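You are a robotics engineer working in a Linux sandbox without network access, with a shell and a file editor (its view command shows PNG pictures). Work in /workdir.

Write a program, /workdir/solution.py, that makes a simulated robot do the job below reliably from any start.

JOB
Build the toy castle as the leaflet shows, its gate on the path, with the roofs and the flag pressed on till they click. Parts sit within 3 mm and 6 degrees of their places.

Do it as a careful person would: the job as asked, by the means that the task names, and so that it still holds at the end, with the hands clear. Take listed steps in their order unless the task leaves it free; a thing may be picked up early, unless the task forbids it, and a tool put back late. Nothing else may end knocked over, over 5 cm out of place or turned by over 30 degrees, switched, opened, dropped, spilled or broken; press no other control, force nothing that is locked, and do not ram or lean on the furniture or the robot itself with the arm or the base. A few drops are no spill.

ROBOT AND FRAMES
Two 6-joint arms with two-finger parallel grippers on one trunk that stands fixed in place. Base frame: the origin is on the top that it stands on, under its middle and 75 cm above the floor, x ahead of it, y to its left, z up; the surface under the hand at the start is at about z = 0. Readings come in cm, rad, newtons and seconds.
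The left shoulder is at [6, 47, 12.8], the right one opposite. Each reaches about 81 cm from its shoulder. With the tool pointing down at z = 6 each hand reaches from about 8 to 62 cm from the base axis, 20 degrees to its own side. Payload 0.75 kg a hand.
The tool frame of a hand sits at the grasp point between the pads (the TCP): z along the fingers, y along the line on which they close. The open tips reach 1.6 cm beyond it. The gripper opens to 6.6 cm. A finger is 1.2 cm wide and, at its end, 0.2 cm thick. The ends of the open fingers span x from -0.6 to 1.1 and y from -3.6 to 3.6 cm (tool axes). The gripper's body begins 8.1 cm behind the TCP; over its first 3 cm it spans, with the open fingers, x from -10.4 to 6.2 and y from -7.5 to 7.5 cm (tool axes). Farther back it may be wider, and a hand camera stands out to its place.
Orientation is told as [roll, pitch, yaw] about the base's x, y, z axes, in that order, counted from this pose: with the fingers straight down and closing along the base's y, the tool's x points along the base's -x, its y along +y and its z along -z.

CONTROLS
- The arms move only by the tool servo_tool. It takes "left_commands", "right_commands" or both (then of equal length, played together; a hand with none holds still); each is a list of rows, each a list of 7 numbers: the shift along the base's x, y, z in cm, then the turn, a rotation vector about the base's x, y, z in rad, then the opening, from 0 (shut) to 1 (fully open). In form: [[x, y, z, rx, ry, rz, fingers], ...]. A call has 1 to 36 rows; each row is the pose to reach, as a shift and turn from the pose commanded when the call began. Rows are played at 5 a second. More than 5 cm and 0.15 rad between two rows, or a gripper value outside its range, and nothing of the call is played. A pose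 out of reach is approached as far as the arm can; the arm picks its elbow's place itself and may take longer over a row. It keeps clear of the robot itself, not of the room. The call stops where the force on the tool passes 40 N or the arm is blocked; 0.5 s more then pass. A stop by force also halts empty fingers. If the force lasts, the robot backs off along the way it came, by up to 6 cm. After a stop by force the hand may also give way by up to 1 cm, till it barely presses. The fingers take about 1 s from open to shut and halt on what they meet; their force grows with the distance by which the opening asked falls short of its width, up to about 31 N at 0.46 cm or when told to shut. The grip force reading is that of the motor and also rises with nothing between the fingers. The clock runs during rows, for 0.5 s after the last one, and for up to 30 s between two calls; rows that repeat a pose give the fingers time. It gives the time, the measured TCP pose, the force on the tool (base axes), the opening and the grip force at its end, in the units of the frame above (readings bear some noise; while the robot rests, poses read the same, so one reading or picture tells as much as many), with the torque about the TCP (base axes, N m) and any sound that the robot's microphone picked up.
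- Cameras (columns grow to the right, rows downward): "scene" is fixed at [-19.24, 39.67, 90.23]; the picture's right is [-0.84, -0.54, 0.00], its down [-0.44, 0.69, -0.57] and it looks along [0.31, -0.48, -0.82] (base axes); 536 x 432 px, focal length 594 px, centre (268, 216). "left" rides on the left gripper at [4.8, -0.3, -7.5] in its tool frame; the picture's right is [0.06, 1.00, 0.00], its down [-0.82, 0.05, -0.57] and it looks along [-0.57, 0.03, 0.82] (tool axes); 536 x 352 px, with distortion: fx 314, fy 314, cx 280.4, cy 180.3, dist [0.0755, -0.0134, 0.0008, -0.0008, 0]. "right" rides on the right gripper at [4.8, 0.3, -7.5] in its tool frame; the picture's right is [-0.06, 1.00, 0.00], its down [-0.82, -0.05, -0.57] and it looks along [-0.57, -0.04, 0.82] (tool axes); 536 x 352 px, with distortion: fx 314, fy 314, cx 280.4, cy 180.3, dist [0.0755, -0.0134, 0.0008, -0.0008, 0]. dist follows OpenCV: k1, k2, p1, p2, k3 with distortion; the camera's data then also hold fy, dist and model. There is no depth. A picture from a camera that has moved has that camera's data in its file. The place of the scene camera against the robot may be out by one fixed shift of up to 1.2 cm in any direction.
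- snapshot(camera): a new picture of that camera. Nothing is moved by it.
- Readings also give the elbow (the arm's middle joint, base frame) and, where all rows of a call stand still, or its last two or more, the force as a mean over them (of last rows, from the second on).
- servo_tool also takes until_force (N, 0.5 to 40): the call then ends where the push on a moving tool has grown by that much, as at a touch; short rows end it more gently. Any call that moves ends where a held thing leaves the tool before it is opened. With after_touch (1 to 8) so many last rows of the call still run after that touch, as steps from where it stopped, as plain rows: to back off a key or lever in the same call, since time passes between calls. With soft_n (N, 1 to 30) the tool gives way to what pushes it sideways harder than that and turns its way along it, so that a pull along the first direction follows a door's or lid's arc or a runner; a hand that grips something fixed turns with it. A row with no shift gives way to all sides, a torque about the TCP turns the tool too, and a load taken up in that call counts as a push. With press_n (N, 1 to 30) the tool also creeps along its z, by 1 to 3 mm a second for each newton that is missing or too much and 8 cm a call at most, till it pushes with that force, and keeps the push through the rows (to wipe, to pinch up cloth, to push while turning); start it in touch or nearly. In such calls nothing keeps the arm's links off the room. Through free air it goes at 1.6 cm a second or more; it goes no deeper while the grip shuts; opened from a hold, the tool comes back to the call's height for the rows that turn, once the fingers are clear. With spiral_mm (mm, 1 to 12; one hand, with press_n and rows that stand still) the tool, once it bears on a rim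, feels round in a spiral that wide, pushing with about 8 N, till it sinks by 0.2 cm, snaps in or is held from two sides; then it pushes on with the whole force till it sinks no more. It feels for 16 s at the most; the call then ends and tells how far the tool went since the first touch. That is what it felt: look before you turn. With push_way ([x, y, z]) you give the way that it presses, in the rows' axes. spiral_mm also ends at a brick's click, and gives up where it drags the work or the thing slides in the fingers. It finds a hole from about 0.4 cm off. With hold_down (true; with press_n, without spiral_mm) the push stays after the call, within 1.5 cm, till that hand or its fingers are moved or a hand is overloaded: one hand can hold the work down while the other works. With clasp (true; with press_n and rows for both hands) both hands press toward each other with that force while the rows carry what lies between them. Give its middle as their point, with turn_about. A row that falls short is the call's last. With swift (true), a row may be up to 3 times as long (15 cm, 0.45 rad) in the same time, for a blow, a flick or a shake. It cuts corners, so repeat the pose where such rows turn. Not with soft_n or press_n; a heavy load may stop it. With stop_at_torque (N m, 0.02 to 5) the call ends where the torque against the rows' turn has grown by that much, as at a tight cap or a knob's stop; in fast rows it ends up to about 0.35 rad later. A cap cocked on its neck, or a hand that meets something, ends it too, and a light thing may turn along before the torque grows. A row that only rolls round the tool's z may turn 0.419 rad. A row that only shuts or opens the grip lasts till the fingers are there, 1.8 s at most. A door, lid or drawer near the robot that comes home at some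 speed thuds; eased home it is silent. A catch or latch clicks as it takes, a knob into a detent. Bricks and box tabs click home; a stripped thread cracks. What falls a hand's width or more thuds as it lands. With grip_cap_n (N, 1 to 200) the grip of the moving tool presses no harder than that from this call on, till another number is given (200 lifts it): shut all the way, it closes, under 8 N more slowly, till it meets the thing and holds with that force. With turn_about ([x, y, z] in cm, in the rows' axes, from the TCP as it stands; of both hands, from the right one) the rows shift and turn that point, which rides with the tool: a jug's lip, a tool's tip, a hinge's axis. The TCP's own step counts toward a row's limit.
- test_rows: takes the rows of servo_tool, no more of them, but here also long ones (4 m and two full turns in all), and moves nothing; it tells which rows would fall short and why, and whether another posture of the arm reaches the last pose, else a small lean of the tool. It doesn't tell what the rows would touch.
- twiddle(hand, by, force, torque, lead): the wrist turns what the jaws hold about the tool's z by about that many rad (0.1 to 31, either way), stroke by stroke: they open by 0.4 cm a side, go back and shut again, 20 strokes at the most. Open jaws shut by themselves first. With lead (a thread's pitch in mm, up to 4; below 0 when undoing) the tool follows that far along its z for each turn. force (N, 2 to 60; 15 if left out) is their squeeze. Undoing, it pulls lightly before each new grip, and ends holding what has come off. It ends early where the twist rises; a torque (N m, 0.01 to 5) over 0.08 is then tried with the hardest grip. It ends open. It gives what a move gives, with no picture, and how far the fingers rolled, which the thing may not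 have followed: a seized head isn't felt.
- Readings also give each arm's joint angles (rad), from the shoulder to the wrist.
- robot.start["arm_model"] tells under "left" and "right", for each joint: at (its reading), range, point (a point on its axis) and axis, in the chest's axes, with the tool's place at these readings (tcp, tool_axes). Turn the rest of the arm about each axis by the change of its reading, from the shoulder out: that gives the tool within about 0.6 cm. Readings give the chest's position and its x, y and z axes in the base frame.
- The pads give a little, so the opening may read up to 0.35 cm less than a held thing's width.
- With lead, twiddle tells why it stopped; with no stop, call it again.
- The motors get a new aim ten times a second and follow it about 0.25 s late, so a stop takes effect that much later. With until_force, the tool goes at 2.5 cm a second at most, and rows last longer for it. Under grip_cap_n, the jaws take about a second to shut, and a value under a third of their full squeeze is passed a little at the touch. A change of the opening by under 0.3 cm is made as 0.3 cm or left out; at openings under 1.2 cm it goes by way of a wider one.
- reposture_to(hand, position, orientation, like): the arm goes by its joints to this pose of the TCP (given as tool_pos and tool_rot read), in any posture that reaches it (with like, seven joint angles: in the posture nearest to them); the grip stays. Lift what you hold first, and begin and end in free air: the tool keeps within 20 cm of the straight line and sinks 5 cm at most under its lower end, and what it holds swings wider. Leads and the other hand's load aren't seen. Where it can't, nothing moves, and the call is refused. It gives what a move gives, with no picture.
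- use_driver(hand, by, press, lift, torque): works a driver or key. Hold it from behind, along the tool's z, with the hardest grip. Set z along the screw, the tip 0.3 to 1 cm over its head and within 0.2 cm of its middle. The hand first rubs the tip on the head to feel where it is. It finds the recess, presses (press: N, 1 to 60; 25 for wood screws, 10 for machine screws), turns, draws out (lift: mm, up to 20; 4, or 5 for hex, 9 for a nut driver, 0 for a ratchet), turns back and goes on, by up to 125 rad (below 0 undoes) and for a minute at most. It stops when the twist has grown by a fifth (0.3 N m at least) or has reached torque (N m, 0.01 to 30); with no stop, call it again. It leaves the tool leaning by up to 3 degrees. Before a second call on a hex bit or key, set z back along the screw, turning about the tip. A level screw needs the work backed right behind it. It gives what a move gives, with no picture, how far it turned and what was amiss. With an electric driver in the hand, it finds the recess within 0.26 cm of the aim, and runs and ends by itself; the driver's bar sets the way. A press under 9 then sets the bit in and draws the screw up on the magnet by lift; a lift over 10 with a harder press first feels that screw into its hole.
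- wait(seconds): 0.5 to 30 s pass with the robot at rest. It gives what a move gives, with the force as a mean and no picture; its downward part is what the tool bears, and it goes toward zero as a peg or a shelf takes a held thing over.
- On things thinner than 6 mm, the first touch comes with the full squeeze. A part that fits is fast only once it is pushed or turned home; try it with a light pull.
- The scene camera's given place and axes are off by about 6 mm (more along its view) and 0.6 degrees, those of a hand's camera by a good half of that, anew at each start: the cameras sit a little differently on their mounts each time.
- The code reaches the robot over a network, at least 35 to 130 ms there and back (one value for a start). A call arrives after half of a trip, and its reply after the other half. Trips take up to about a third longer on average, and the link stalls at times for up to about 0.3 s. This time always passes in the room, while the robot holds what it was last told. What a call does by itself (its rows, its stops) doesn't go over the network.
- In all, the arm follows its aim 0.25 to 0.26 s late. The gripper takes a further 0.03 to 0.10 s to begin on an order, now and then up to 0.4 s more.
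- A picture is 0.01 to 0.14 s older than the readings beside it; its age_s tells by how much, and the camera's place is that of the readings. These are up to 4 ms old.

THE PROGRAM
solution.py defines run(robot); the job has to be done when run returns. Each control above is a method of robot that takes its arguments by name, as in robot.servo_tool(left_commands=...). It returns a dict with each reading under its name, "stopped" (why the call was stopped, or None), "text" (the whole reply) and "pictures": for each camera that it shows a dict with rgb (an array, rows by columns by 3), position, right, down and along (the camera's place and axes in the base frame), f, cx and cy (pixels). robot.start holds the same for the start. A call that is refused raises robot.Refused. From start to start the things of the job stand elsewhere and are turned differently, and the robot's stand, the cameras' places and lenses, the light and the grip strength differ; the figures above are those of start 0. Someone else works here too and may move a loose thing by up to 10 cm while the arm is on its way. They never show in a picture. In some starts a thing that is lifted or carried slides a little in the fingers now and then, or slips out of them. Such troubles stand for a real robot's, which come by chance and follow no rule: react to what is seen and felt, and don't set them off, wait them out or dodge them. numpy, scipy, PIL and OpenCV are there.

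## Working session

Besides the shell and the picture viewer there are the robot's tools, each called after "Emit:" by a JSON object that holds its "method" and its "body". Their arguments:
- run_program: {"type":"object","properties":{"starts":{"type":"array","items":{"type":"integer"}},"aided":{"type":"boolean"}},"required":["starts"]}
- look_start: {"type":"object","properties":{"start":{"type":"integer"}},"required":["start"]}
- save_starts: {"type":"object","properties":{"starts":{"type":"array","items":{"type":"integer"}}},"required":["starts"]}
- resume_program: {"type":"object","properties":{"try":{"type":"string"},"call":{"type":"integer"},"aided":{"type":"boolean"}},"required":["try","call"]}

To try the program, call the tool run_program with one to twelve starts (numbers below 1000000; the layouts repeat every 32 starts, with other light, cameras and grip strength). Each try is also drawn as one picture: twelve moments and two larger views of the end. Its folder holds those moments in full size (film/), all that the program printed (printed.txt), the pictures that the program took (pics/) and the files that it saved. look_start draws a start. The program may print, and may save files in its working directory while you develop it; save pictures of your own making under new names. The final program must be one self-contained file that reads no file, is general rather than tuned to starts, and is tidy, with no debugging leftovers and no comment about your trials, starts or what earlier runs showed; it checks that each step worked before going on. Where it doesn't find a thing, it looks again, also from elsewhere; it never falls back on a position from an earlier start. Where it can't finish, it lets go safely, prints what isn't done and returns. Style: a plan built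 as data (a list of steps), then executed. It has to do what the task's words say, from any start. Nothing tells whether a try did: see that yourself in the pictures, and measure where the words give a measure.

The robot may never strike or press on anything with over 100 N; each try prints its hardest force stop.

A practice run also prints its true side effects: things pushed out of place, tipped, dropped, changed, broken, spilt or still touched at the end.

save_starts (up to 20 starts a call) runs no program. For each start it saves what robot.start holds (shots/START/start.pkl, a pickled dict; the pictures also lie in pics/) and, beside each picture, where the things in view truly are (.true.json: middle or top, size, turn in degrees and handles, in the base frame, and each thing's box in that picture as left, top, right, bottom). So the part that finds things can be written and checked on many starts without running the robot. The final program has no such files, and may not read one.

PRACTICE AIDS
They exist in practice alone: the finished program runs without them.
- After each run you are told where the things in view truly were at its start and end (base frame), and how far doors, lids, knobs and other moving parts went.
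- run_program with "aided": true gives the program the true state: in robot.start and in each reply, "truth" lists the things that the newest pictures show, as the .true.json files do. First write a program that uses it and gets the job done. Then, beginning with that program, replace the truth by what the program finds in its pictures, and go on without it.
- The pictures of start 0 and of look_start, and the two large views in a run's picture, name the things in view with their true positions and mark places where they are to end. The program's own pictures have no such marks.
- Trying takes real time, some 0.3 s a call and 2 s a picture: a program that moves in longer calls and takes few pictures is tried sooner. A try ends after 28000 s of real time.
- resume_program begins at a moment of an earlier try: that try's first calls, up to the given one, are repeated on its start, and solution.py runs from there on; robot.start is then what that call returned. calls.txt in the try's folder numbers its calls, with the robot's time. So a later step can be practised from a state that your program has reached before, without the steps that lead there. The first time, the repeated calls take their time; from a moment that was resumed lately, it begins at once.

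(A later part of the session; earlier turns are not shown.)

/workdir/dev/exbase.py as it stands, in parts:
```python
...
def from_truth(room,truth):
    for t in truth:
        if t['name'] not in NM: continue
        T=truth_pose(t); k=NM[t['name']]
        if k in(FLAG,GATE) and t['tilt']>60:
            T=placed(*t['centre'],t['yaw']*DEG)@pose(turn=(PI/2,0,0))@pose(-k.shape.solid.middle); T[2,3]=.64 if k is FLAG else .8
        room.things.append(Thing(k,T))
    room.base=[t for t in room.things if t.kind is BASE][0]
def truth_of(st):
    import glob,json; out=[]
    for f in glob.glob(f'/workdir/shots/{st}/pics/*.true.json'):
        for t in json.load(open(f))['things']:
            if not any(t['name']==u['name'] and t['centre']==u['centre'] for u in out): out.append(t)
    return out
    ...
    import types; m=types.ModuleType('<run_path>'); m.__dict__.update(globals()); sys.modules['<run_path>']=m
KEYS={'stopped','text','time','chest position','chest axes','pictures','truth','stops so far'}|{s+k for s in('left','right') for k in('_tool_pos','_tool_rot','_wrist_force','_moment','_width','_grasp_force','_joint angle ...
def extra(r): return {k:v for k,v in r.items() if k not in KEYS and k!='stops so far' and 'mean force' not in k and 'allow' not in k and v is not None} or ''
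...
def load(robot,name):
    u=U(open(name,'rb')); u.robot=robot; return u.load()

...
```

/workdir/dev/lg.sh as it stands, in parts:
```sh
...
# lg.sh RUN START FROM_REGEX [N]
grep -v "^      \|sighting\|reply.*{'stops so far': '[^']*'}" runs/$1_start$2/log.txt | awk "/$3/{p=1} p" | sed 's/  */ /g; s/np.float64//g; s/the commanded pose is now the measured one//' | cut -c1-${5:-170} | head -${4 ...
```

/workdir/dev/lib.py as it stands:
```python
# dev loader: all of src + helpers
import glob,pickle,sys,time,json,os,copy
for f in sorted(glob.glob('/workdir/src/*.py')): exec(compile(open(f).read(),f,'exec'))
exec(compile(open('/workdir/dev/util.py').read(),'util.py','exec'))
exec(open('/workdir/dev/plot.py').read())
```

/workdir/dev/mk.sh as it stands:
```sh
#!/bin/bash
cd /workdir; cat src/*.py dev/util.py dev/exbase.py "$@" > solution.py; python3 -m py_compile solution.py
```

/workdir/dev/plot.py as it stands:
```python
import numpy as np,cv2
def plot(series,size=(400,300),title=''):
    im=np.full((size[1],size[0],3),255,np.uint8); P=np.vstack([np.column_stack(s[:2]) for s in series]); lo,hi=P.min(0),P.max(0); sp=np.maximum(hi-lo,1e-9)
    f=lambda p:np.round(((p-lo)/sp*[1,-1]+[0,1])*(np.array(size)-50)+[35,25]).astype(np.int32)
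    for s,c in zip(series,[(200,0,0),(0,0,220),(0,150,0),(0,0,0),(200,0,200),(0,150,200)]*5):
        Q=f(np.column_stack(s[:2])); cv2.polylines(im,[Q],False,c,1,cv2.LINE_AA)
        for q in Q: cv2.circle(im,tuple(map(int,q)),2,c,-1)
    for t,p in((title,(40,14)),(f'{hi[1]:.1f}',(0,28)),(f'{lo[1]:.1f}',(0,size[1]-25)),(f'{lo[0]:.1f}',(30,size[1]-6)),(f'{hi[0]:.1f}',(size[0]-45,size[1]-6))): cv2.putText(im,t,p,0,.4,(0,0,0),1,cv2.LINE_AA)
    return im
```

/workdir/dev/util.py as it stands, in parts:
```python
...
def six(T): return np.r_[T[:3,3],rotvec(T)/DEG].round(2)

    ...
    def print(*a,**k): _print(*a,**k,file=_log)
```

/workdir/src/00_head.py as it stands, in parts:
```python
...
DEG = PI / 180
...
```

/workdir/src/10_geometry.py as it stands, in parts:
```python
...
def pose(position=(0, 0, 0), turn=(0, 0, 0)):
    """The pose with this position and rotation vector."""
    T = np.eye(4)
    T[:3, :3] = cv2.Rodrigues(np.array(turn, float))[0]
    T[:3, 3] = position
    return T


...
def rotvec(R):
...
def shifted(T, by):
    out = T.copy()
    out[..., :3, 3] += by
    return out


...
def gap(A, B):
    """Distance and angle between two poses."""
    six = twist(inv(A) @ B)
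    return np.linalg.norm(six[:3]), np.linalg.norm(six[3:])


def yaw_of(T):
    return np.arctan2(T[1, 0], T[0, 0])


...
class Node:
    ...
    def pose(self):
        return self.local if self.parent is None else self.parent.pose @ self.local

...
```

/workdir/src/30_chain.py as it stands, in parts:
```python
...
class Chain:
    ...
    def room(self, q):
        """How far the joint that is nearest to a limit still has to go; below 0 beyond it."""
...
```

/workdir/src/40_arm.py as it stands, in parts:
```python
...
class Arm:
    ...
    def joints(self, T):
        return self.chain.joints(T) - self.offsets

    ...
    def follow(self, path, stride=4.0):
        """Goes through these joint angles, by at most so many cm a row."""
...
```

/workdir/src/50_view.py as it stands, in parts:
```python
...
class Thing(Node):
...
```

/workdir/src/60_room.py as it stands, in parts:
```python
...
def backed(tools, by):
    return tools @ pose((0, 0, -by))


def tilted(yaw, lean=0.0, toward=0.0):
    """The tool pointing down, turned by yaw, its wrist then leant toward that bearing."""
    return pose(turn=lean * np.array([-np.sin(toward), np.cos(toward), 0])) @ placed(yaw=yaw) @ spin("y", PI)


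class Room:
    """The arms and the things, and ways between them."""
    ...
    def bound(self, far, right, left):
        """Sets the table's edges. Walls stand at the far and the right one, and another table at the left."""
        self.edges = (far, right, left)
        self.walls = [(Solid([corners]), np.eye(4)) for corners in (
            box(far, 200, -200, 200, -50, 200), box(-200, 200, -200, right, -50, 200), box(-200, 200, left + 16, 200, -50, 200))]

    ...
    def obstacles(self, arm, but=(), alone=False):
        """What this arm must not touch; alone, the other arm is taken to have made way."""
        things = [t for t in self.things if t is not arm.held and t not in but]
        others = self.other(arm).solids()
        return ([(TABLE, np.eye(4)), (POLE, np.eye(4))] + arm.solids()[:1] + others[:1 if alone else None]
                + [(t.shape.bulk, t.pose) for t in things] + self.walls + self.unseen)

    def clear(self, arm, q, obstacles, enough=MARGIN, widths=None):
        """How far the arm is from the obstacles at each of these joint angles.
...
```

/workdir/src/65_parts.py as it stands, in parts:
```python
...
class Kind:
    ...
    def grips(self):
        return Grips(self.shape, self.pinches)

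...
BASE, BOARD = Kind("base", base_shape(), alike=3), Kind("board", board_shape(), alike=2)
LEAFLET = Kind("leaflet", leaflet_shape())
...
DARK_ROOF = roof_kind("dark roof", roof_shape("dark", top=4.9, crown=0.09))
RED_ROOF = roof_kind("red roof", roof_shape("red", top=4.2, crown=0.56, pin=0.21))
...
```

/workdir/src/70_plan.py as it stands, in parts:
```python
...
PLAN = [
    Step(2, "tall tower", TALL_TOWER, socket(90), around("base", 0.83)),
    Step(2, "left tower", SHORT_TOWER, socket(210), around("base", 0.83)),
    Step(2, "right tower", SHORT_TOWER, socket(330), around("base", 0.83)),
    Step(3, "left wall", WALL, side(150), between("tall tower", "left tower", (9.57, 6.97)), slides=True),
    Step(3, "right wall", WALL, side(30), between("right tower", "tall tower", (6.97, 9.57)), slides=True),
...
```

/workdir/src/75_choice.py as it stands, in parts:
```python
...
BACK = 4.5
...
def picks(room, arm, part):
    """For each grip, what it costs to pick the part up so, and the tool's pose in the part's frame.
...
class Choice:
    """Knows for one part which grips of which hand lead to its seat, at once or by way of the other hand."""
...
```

```bash
cd /workdir && sed -i "s/KEYS={'stopped',/KEYS={'arm_model','head pan, tilt','stopped',/" dev/exbase.py && cat > dev/t35.py <<'E'
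exec(open('/workdir/dev/lib.py').read()); exec(open('/workdir/dev/exbase.py').read())
class R: pass
def upto(st,n):
    r=R(); r.start=pickle.load(open(f'shots/{st}/start.pkl','rb')); room=Room(r); room.bound(64,-62.5,54)
    from_truth(room,truth_of(st)); src=list(room.things)
    for i,step in enumerate(PLAN):
        G=room.base.pose@step.place; c=[t for t in src if t.kind is (DARK_ROOF if step.kind is RED_ROOF else step.kind)]
        if i==n: return room,c[0],step,G
        if c: src.remove(c[0]); room.things.remove(c[0])
        room.things.append(Thing(step.kind,G))
if __name__=='__main__':
  for spec in sys.argv[1:]:
    st,n=map(int,spec.split('/')); room,th,step,G=upto(st,n); ch=Choice(room,th,step,G)
    print(spec,step.name,'at',six(th.pose),'->',six(G),'base yaw',round(yaw_of(room.base.pose)/DEG))
    for a in room.arms:
        c,_=picks(room,a,th); print('  ',a.side,'picks',np.isfinite(c).sum(),round(c.min(),1),'puts',np.isfinite(ch.direct[a]).sum(),round(ch.direct[a].min(),1))
    print('   near',[(t.kind.name,t.pose[:2,3].round(0).tolist()) for t in room.things if t is not th and gap(t.pose,th.pose)[0]<(25 if t.kind in (LEAFLET,BOARD) else 12)])
E
python3 dev/t35.py 1/7 20/9 24/7 11/5 13/5 16/5 20/3 28/3 22/5 31/5 30/10 2>&1 | cut -c1-220
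```

```text
1/7 left roof at [ 11.2   7.5   0.    0.    0.  -91. ] -> [ 20.46   3.3    7.7    0.     0.   -57.  ] base yaw -87
   left picks 0 inf puts 120 0.3
   right picks 0 inf puts 84 0.5
   near [('short tower', [20.0, 3.0])]
20/9 red roof at [  4.3  14.7   0.    0.    0.  -31. ] -> [  30.81    9.75   10.3    -0.     -0.   -163.  ] base yaw -73
   left picks 0 inf puts 132 0.0
   right picks 0 inf puts 84 0.6
   near []
24/7 left roof at [-2.4 14.4  0.   0.   0.  45. ] -> [  23.79   11.39    7.7     0.      0.   -124.  ] base yaw -154
   left picks 0 inf puts 120 0.0
   right picks 0 inf puts 48 0.9
   near []
11/5 gate at [ 48.2 -26.8   0.    0.    0.  169. ] -> [ 22.89  11.68   1.33   0.     0.   175.  ] base yaw 175
   left picks 0 inf puts 42 0.0
   right picks 53 0.0 puts 0 inf
   near [('board', [26.0, -27.0])]
13/5 gate at [ 39.56 -23.66   0.8   77.24  55.09  55.09] -> [28.38  2.07  1.33  0.    0.    9.  ] base yaw 9
   left picks 0 inf puts 32 0.0
   right picks 0 inf puts 22 1.2
   near [('portcullis', [35.0, -25.0]), ('leaflet', [55.0, -5.0]), ('board', [31.0, -18.0])]
16/5 gate at [  5.2 -10.    0.    0.    0.   85. ] -> [ 21.62   2.79   1.33   0.     0.   -95.  ] base yaw -95
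   left picks 0 inf puts 62 0.6
   right picks 0 inf puts 58 1.1
   near []
20/3 left wall at [ 26.7 -25.9   0.9   0.    0.  -72. ] -> [ 24.48  11.22   1.33   0.     0.   167.  ] base yaw -73
   left picks 3 3.5 puts 28 0.0
   right picks 72 0.0 puts 0 inf
   near [('wall', [32.0, -24.0]), ('board', [33.0, -28.0])]
28/3 left wall at [ 11.6 -21.5   0.9   0.    0.  -95. ] -> [  18.55    4.43    1.33    0.      0.   -120.  ] base yaw 0
   left picks 0 inf puts 34 1.3
   right picks 31 1.4 puts 0 inf
   near [('wall', [16.0, -22.0]), ('board', [16.0, -26.0])]
22/5 gate at [  8.1 -33.2   0.    0.    0.  137. ] -> [  15.28   -0.83    1.33    0.      0.   -100.  ] base yaw -100
   left picks 0 inf puts 32 2.0
   right picks 5 3.4 puts 0 inf
   near [('board', [27.0, -32.0])]
31/5 gate at [ 39.7 -36.3   0.    0.    0.  173. ] -> [  15.4     1.92    1.33    0.      0.   -119.  ] base yaw -119
   left picks 0 inf puts 44 1.2
   right picks 49 0.0 puts 0 inf
   near [('portcullis', [28.0, -36.0]), ('board', [24.0, -30.0])]
30/10 flag at [  7.77 -32.3    0.64  77.24  55.09  55.09] -> [15.5  -5.61 14.5   0.    0.   -8.  ] base yaw 82
   left picks 0 inf puts 21 2.5
   right picks 0 inf puts 31 0.8
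   near [('board', [30.0, -34.0])]
```

```bash
cd /workdir && cat > dev/ex40.py <<'E'
def run(robot):
    room=Room(robot); L,R=room.arms
    for a in room.arms: a.follow([np.array([0.6*a.chain.inward,-0.2,1.4,0,1.8,0.6*a.chain.inward])])
    def test(a,p,T):
        T=shifted(T,p); d=T[:3,3]-a.aim[:3,3]; r=rotvec(T[:3,:3]@a.aim[:3,:3].T)
        up=[d[0],d[1],0,*r,1]
        out=robot.test_rows(**{a.side+'_commands':np.round([up,[*d,*r,1]],4).tolist()})
        _print(a.side,p,np.round(a.chain.joints(T),2),out['text'][:420].replace('\n',' | '))
    for p in ((11.2,7.5,14),(4.3,14.7,14),(-2.4,14.4,14),(0,30,14),(-8,30,14)): test(L,p,tilted(0))
    test(R,(7.8,-32.3,3),tilted(0))
    for p in ((11.2,10,20),(4.3,18,20)):
        try:
            out=robot.reposture_to(hand='left',position=list(p),orientation=[0,0,0]); _print('rep',out['left_tool_pos'],out['left_joint angles'],out['stopped'])
        except robot.Refused as e: _print('refused',str(e)[:300])
E
dev/mk.sh dev/ex40.py
```

```text
(no output)
```

Emit:
{"method": "run_program", "body": {"starts": [24]}}

```text
start 24: the program ran to its end; ended at 4 s after 10 calls; force stops 0; side effects: none; picture: runs/023_start24/film.png
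truly, at the start (base frame, cm): castle base middle [20.4, 3.5, 0.7], turned -154.0 degrees; short tower middle [42.2, 34.8, 3.9], turned 118.0 degrees; short tower middle [30.9, 37.8, 3.9], turned -64.0 degrees; tall tower middle [22.7, 38.0, 5.2], turned -63.0 degrees; castle wall middle [20.3, -24.4, 3.6], turned -92.0 degrees; castle wall middle [25.3, -24.6, 3.6], turned -92.0 degrees; gate wall middle [9.0, -17.6, 2.9], turned 56.0 degrees; portcullis middle [28.8, -35.1, 4.6], turned -92.0 degrees; tower roof middle [-2.4, 14.4, 2.5], turned 45.0 degrees; tower roof middle [16.6, 26.6, 2.5], turned -33.0 degrees; tower roof middle [27.2, 22.0, 2.5], turned -3.0 degrees; toy flag middle [41.3, -18.9, 0.4], turned 178.0 degrees; slotted board middle [25.2, -28.5, 1.2], turned -92.0 degrees; leaflet middle [53.4, 7.9, 13.3], turned -96.0 degrees
truly, at the end (base frame, cm): castle base middle [20.4, 3.5, 0.7], turned -154.0 degrees; short tower middle [42.2, 34.8, 3.9], turned 118.0 degrees; short tower middle [30.9, 37.8, 3.9], turned -64.0 degrees; tall tower middle [22.7, 38.0, 5.2], turned -63.0 degrees; castle wall middle [20.3, -24.4, 3.6], turned -92.0 degrees; castle wall middle [25.3, -24.6, 3.6], turned -92.0 degrees; gate wall middle [9.0, -17.6, 2.9], turned 56.0 degrees; portcullis middle [28.8, -35.1, 4.6], turned -92.0 degrees; tower roof middle [-2.4, 14.4, 2.5], turned 45.0 degrees; tower roof middle [16.6, 26.6, 2.5], turned -33.0 degrees; tower roof middle [27.2, 22.0, 2.5], turned -3.0 degrees; toy flag middle [41.3, -18.9, 0.4], turned 178.0 degrees; slotted board middle [25.2, -28.5, 1.2], turned -92.0 degrees; leaflet middle [53.4, 7.9, 13.3], turned -96.0 degrees
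left (11.2, 7.5, 14) [-1.44  0.16  1.66  0.    1.32 -1.44] left hand would fall short: row 1, 2 (row 1: the arm would meet the robot's body; short by 5.1 cm and 0.017 rad; no clear posture reaches the last pose from here; it does with the tool turned by [-0.192, 0.192, 0.0] rad about the base axes)
left (4.3, 14.7, 14) [-1.62 -0.07  1.95  0.    1.26 -1.62] left hand would fall short: row 1, 2 (row 1: the arm would meet the robot's body; short by 10.0 cm and 0.035 rad; no clear posture reaches the last pose from here; it does with the tool turned by [0.0, 0.524, 0.0] rad about the base axes)
left (-2.4, 14.4, 14) [-1.82 -0.03  1.91  0.    1.27 -1.82] left hand would fall short: row 1, 2 (row 1: the arm would meet the robot's body; short by 16.8 cm and 0.07 rad; no clear posture reaches the last pose from here)
left (0, 30, 14) [-1.91 -0.57  2.38  0.    1.32 -1.91] left hand would fall short: row 1, 2 (row 1: the arm would meet the robot's body; short by 10.6 cm and 0.035 rad; no clear posture reaches the last pose from here; it does with the tool turned by [0.0, 0.524, 0.0] rad about the base axes)
left (-8, 30, 14) [-2.26 -0.42  2.28  0.    1.28 -2.26] left hand would fall short: row 1, 2 (row 1: the arm would meet the robot's body; short by 18.9 cm and 0.07 rad; no clear posture reaches the last pose from here)
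right (7.8, -32.3, 3) [ 1.45 -0.47  2.74 -0.    0.87  1.45] right hand would fall short: row 1, 2 (row 1: the arm would meet the robot's body; short by 1.7 cm and 0.017 rad; no clear posture reaches the last pose from here; it does with the tool turned by [-0.367, 0.367, 0.0] rad about the base axes)
refused it found no way there; nothing moved
refused it found no way there; nothing moved
```

```bash
cd /workdir; cat > dev/t36.py <<'E'
exec(open('/workdir/dev/t35.py').read().split("if __name__")[0])
def why(room,arm,part,tools,spans):
    obs=room.obstacles(arm,[part],alone=True); names=['table','pole','turret','turret2']+[t.kind.name for t in room.things if t is not part]+['w1','w2','w3']
    there=part.pose@tools; st=np.array([there,backed(there,BACK/2),backed(there,BACK),shifted(there,3*Z)]); q=arm.joints(st); spare=arm.chain.room(q).min(0)
    rows=[]
    for k in np.flatnonzero((spare>-0.05)&(there[:,2,2]<-0.1)):
        c=[room.clear(arm,q[:,k],[o],0.6,np.full(4,spans[k])).min() for o in obs]
        rows.append((min(min(c),spare[k]*5),k,round(spare[k],2),round(np.degrees(np.arccos(-there[k,2,2]))),[(n,round(x,2)) for n,x in zip(names,c) if x<0.1],q[0,k].round(2)))
    for r in sorted(rows,key=lambda r:-r[0])[:4]: print('   ',arm.side,*r[1:])
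for spec in sys.argv[1:]:
    st,n=map(int,spec.split('/')); room,th,step,G=upto(st,n); print(spec,step.name)
    for a in room.arms: why(room,a,th,th.kind.grips.tools,th.kind.grips.spans)
E
python3 dev/t36.py 1/7 20/9 24/7 13/5 16/5 30/10 2>&1 | sed 's/np.float64//g' | cut -c1-200
```

```text
1/7 left roof
    left 182 -0.05 45 [('table', (-0.1))] [-1.35  0.14  2.47 -2.54  0.29  2.73]
    left 183 -0.05 45 [('table', (0.04))] [-1.35  0.13  2.48 -2.53  0.29  2.72]
    left 87 0.27 45 [('table', (0.04)), ('short tower', (-0.44))] [-1.05  0.4   2.02 -0.98  1.02  2.24]
    left 88 0.15 30 [('table', (-0.05)), ('short tower', (-0.49))] [-1.17  0.33  1.99 -0.69  0.89 -1.21]
    right 203 0.04 30 [('short tower', (-1.78)), ('wall', (-1.07)), ('gate', (-1.38)), ('portcullis', (-0.71))] [1.28 0.7  1.31 0.59 1.07 1.55]
    right 201 0.03 30 [('short tower', (-1.82)), ('gate', (-0.35))] [ 1.29  0.7   1.31  0.58  1.07 -1.58]
    right 202 0.04 30 [('table', (-0.05)), ('short tower', (-1.95)), ('wall', (-1.1)), ('gate', (-1.44)), ('portcullis', (-0.68))] [1.28 0.7  1.31 0.59 1.06 1.55]
    right 204 0.12 45 [('table', (-0.1)), ('base', (-0.46)), ('short tower', (-2.07)), ('wall', (-1.08)), ('gate', (-1.07)), ('portcullis', (-0.18))] [ 1.2   0.73  1.38  0.91  1.08 -1.87]
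20/9 red roof
    left 201 0.02 30 [('dark roof', (-0.09))] [-1.3   0.1   2.34 -0.8   0.74  1.95]
    left 200 0.02 30 [('table', (-0.05)), ('dark roof', (-0.12))] [-1.3   0.1   2.34 -0.81  0.74  1.95]
    left 203 0.03 30 [('short tower', (0.08)), ('dark roof', (-0.17))] [-1.29  0.1   2.35 -0.81  0.74 -1.17]
    left 202 0.03 30 [('table', (-0.05)), ('dark roof', (-0.2))] [-1.29  0.11  2.35 -0.81  0.74 -1.17]
    right 108 -0.05 45 [('table', (-0.1)), ('short tower', (-1.07)), ('dark roof', (-1.4))] [ 1.37  0.9   1.04  0.86  1.07 -1.62]
    right 109 -0.05 45 [('table', (0.04)), ('short tower', (-1.19)), ('dark roof', (-1.43))] [ 1.37  0.9   1.05  0.86  1.08 -1.62]
    right 110 -0.04 45 [('table', (-1.18)), ('base', (-1.32)), ('short tower', (-0.96)), ('short tower', (-1.76)), ('gate', (-1.51)), ('portcullis', (-0.91)), ('dark roof', (-1.24)), ('dark roof', (-0
    right 111 -0.04 45 [('table', (-1.04)), ('base', (-1.46)), ('short tower', (-0.82)), ('short tower', (-1.87)), ('gate', (-1.59)), ('portcullis', (-0.94)), ('dark roof', (-1.38)), ('dark roof', (-1
24/7 left roof
    left 17 -0.0 60 [('table', (-1.55)), ('pole', (-0.05)), ('base', (-0.44)), ('short tower', (-1.29)), ('gate', (-0.27)), ('portcullis', (-0.75))] [-1.32  0.54  1.96 -0.87  1.42  2.58]
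    left 113 -0.02 60 [('table', (-1.55))] [-1.34  0.24  2.66 -1.98  0.93  2.88]
    left 16 -0.01 60 [('table', (-1.65)), ('pole', (-0.06)), ('base', (-0.33)), ('short tower', (-1.13)), ('gate', (-0.37)), ('portcullis', (-0.85))] [-1.33  0.54  1.96 -0.87  1.42  2.59]
    left 112 -0.02 60 [('table', (-1.65))] [-1.34  0.24  2.66 -1.99  0.93  2.89]
    right 21 -0.05 75 [('table', (-3.45)), ('base', (-0.65)), ('tall tower', (-2.75)), ('short tower', (-2.3)), ('short tower', (-2.36)), ('wall', (-1.09)), ('wall', (-1.67)), ('gate', (-1.43)), ('por
    right 23 -0.05 75 [('table', (-5.1)), ('base', (-1.43)), ('tall tower', (-2.94)), ('short tower', (-2.56)), ('short tower', (-2.43)), ('wall', (-1.04)), ('wall', (-1.69)), ('gate', (-1.55)), ('por
    right 22 -0.05 75 [('table', (-5.15)), ('pole', (0.1)), ('base', (-1.38)), ('tall tower', (-2.83)), ('short tower', (-2.6)), ('short tower', (-2.33)), ('wall', (-1.08)), ('wall', (-1.64)), ('gate'
13/5 gate
    right 204 0.73 0 [('portcullis', (-0.3)), ('leaflet', (-0.03)), ('board', (-0.36))] [ 0.53  0.37  1.79 -0.    0.98 -0.71]
    right 205 0.58 0 [('portcullis', (-0.3)), ('leaflet', (-0.0)), ('board', (-0.36))] [ 0.52  0.36  1.81 -0.    0.97  2.42]
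    right 209 0.34 30 [('table', (-0.01)), ('portcullis', (-0.05)), ('board', (-0.4))] [0.31 0.24 2.13 0.81 0.59 1.57]
    right 208 0.34 30 [('table', (-0.01)), ('portcullis', (-0.37)), ('board', (-0.41))] [ 0.32  0.25  2.12  0.79  0.59 -1.54]
16/5 gate
30/10 flag
    right 249 0.23 45 [('table', (-1.19)), ('turret', (-1.02)), ('board', (-1.25))] [0.46 0.05 2.65 0.59 1.13 0.34]
    right 79 0.19 45 [('table', (-1.04)), ('turret', (-1.43)), ('board', (-1.11))] [0.52 0.02 2.68 0.63 1.11 0.36]
    right 77 0.18 45 [('table', (0.04)), ('turret', (-1.44))] [ 0.53 -0.    2.69  0.64  1.12 -2.76]
    right 78 0.19 45 [('table', (-1.19)), ('turret', (-1.44)), ('board', (-1.25))] [0.52 0.03 2.69 0.64 1.1  0.36]
```

```bash
cd /workdir && rm -f view/a.png; python3 - <<'E'
import cv2,numpy as np,json,glob
ims=[]
for st,name in ((13,'gate wall'),(16,'gate wall'),(30,'toy flag'),(15,'toy flag'),(19,'toy flag'),(26,'toy flag'),(28,'toy flag'),(11,'toy flag')):
    best=None
    for s in (st,st+32):
      for f in glob.glob(f'shots/{s}/pics/*.true.json'):
        for t in json.load(open(f))['things']:
            if t['name']==name:
                b=t['box']; a=(b[2]-b[0])*(b[3]-b[1])
                if best is None or a>best[0]: best=(a,f,b,t)
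    a,f,b,t=best; im=cv2.imread(f.replace('.true.json','.png')); c=((b[0]+b[2])/2,(b[1]+b[3])/2); r=max(b[2]-b[0],b[3]-b[1])*(1.3 if 'gate' in name else 1.8)
    o=cv2.warpAffine(im,np.array([[150/r,0,150-c[0]*150/r],[0,150/r,150-c[1]*150/r]]),(300,300),flags=cv2.INTER_CUBIC); cv2.putText(o,str(st),(3,15),0,.6,(0,255,255),1); ims.append(o); print(st,t['centre'],t['yaw'],t['tilt'],t.get('foot_top_z'))
cv2.imwrite('view/a.png',np.vstack([np.hstack(ims[:4]),np.hstack(ims[4:])]))
E
```

```text
Traceback (most recent call last):
  File "<stdin>", line 9, in <module>
KeyError: 'box'
```

View /workdir/view/a.png

```text
The path /workdir/view/a.png does not exist. Please provide a valid path.
```

```bash
cd /workdir && python3 - <<'E'
import cv2,numpy as np,json,glob
ims=[]
for st,name in ((13,'gate wall'),(16,'gate wall'),(30,'toy flag'),(15,'toy flag'),(19,'toy flag'),(26,'toy flag'),(28,'toy flag'),(11,'toy flag')):
    best=None
    for s in (st,st+32):
      for f in glob.glob(f'shots/{s}/pics/*.true.json'):
        for t in json.load(open(f))['things']:
            if t['name']==name:
                b=[v for k,v in t.items() if 'box' in k][0]; a=(b[2]-b[0])*(b[3]-b[1])
                if best is None or a>best[0]: best=(a,f,b,t)
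    a,f,b,t=best; im=cv2.imread(f.replace('.true.json','.png')); c=((b[0]+b[2])/2,(b[1]+b[3])/2); r=max(b[2]-b[0],b[3]-b[1])*(1.3 if 'gate' in name else 1.8)
    o=cv2.warpAffine(im,np.array([[150/r,0,150-c[0]*150/r],[0,150/r,150-c[1]*150/r]]),(300,300),flags=cv2.INTER_CUBIC); cv2.putText(o,str(st),(3,15),0,.6,(0,255,255),1); ims.append(o); print(st,t['centre'],t['yaw'],t['tilt'],t.get('foot_top_z'))
cv2.imwrite('view/a.png',np.vstack([np.hstack(ims[:4]),np.hstack(ims[4:])]))
E
```

```text
Traceback (most recent call last):
  File "<stdin>", line 9, in <module>
IndexError: list index out of range
```

View /workdir/view/a.png

```text
The path /workdir/view/a.png does not exist. Please provide a valid path.
```

```bash
cd /workdir && python3 -c "
import json;print(json.load(open('shots/13/pics/000_scene.true.json'))['things'][3])"; ls shots/13/pics
```

```text
{'name': 'castle wall', 'centre': [26.2, -14.1, 3.6], 'size': [9.6, 0.6, 5.3], 'yaw': -91.0, 'tilt': 0, 'foot_top_z': [0.9, 6.2], 'box': [315, 192, 336, 218]}
000_left.json
000_left.png
000_left.true.json
000_right.json
000_right.png
000_right.true.json
000_scene.json
000_scene.png
000_scene.true.json
```

```bash
cd /workdir && python3 - <<'E'
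import cv2,numpy as np,json,glob
ims=[]
for st,name in ((13,'gate wall'),(16,'gate wall'),(30,'toy flag'),(15,'toy flag'),(19,'toy flag'),(26,'toy flag'),(28,'toy flag'),(11,'toy flag')):
    best=None
    for s in (st,st+32):
      for f in glob.glob(f'shots/{s}/pics/*.true.json'):
        for t in json.load(open(f))['things']:
            if t['name']==name and 'box' in t:
                b=t['box']; a=(b[2]-b[0])*(b[3]-b[1])
                if best is None or a>best[0]: best=(a,f,b,t)
    if best is None: ims.append(np.zeros((300,300,3),np.uint8)); continue
    a,f,b,t=best; im=cv2.imread(f.replace('.true.json','.png')); c=((b[0]+b[2])/2,(b[1]+b[3])/2); r=max(b[2]-b[0],b[3]-b[1])*(1.3 if 'gate' in name else 1.8)
    o=cv2.warpAffine(im,np.array([[150/r,0,150-c[0]*150/r],[0,150/r,150-c[1]*150/r]]),(300,300),flags=cv2.INTER_CUBIC); cv2.putText(o,str(st),(3,15),0,.6,(0,255,255),1); ims.append(o); print(st,t['centre'],t['yaw'],t['tilt'],t.get('foot_top_z'))
cv2.imwrite('view/a.png',np.vstack([np.hstack(ims[:4]),np.hstack(ims[4:])]))
E
```

```text
13 [42.3, -24.6, 0.9] 71.0 90 [-0.1, 2.0]
16 [5.2, -10.0, 2.9] 85.0 0 [0.0, 5.8]
30 [10.7, -32.1, 0.4] 71.0 96 [-0.6, 1.4]
15 [20.6, -34.8, 1.3] -157.0 96 [0.3, 2.3]
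19 [26.1, -39.7, 1.3] 88.0 98 [0.2, 2.4]
26 [27.9, -38.4, 1.3] -150.0 96 [0.3, 2.3]
28 [24.9, -29.8, 0.8] 41.0 108 [-0.9, 2.6]
11 [21.0, -16.8, 0.8] -132.0 107 [-0.9, 2.4]
```

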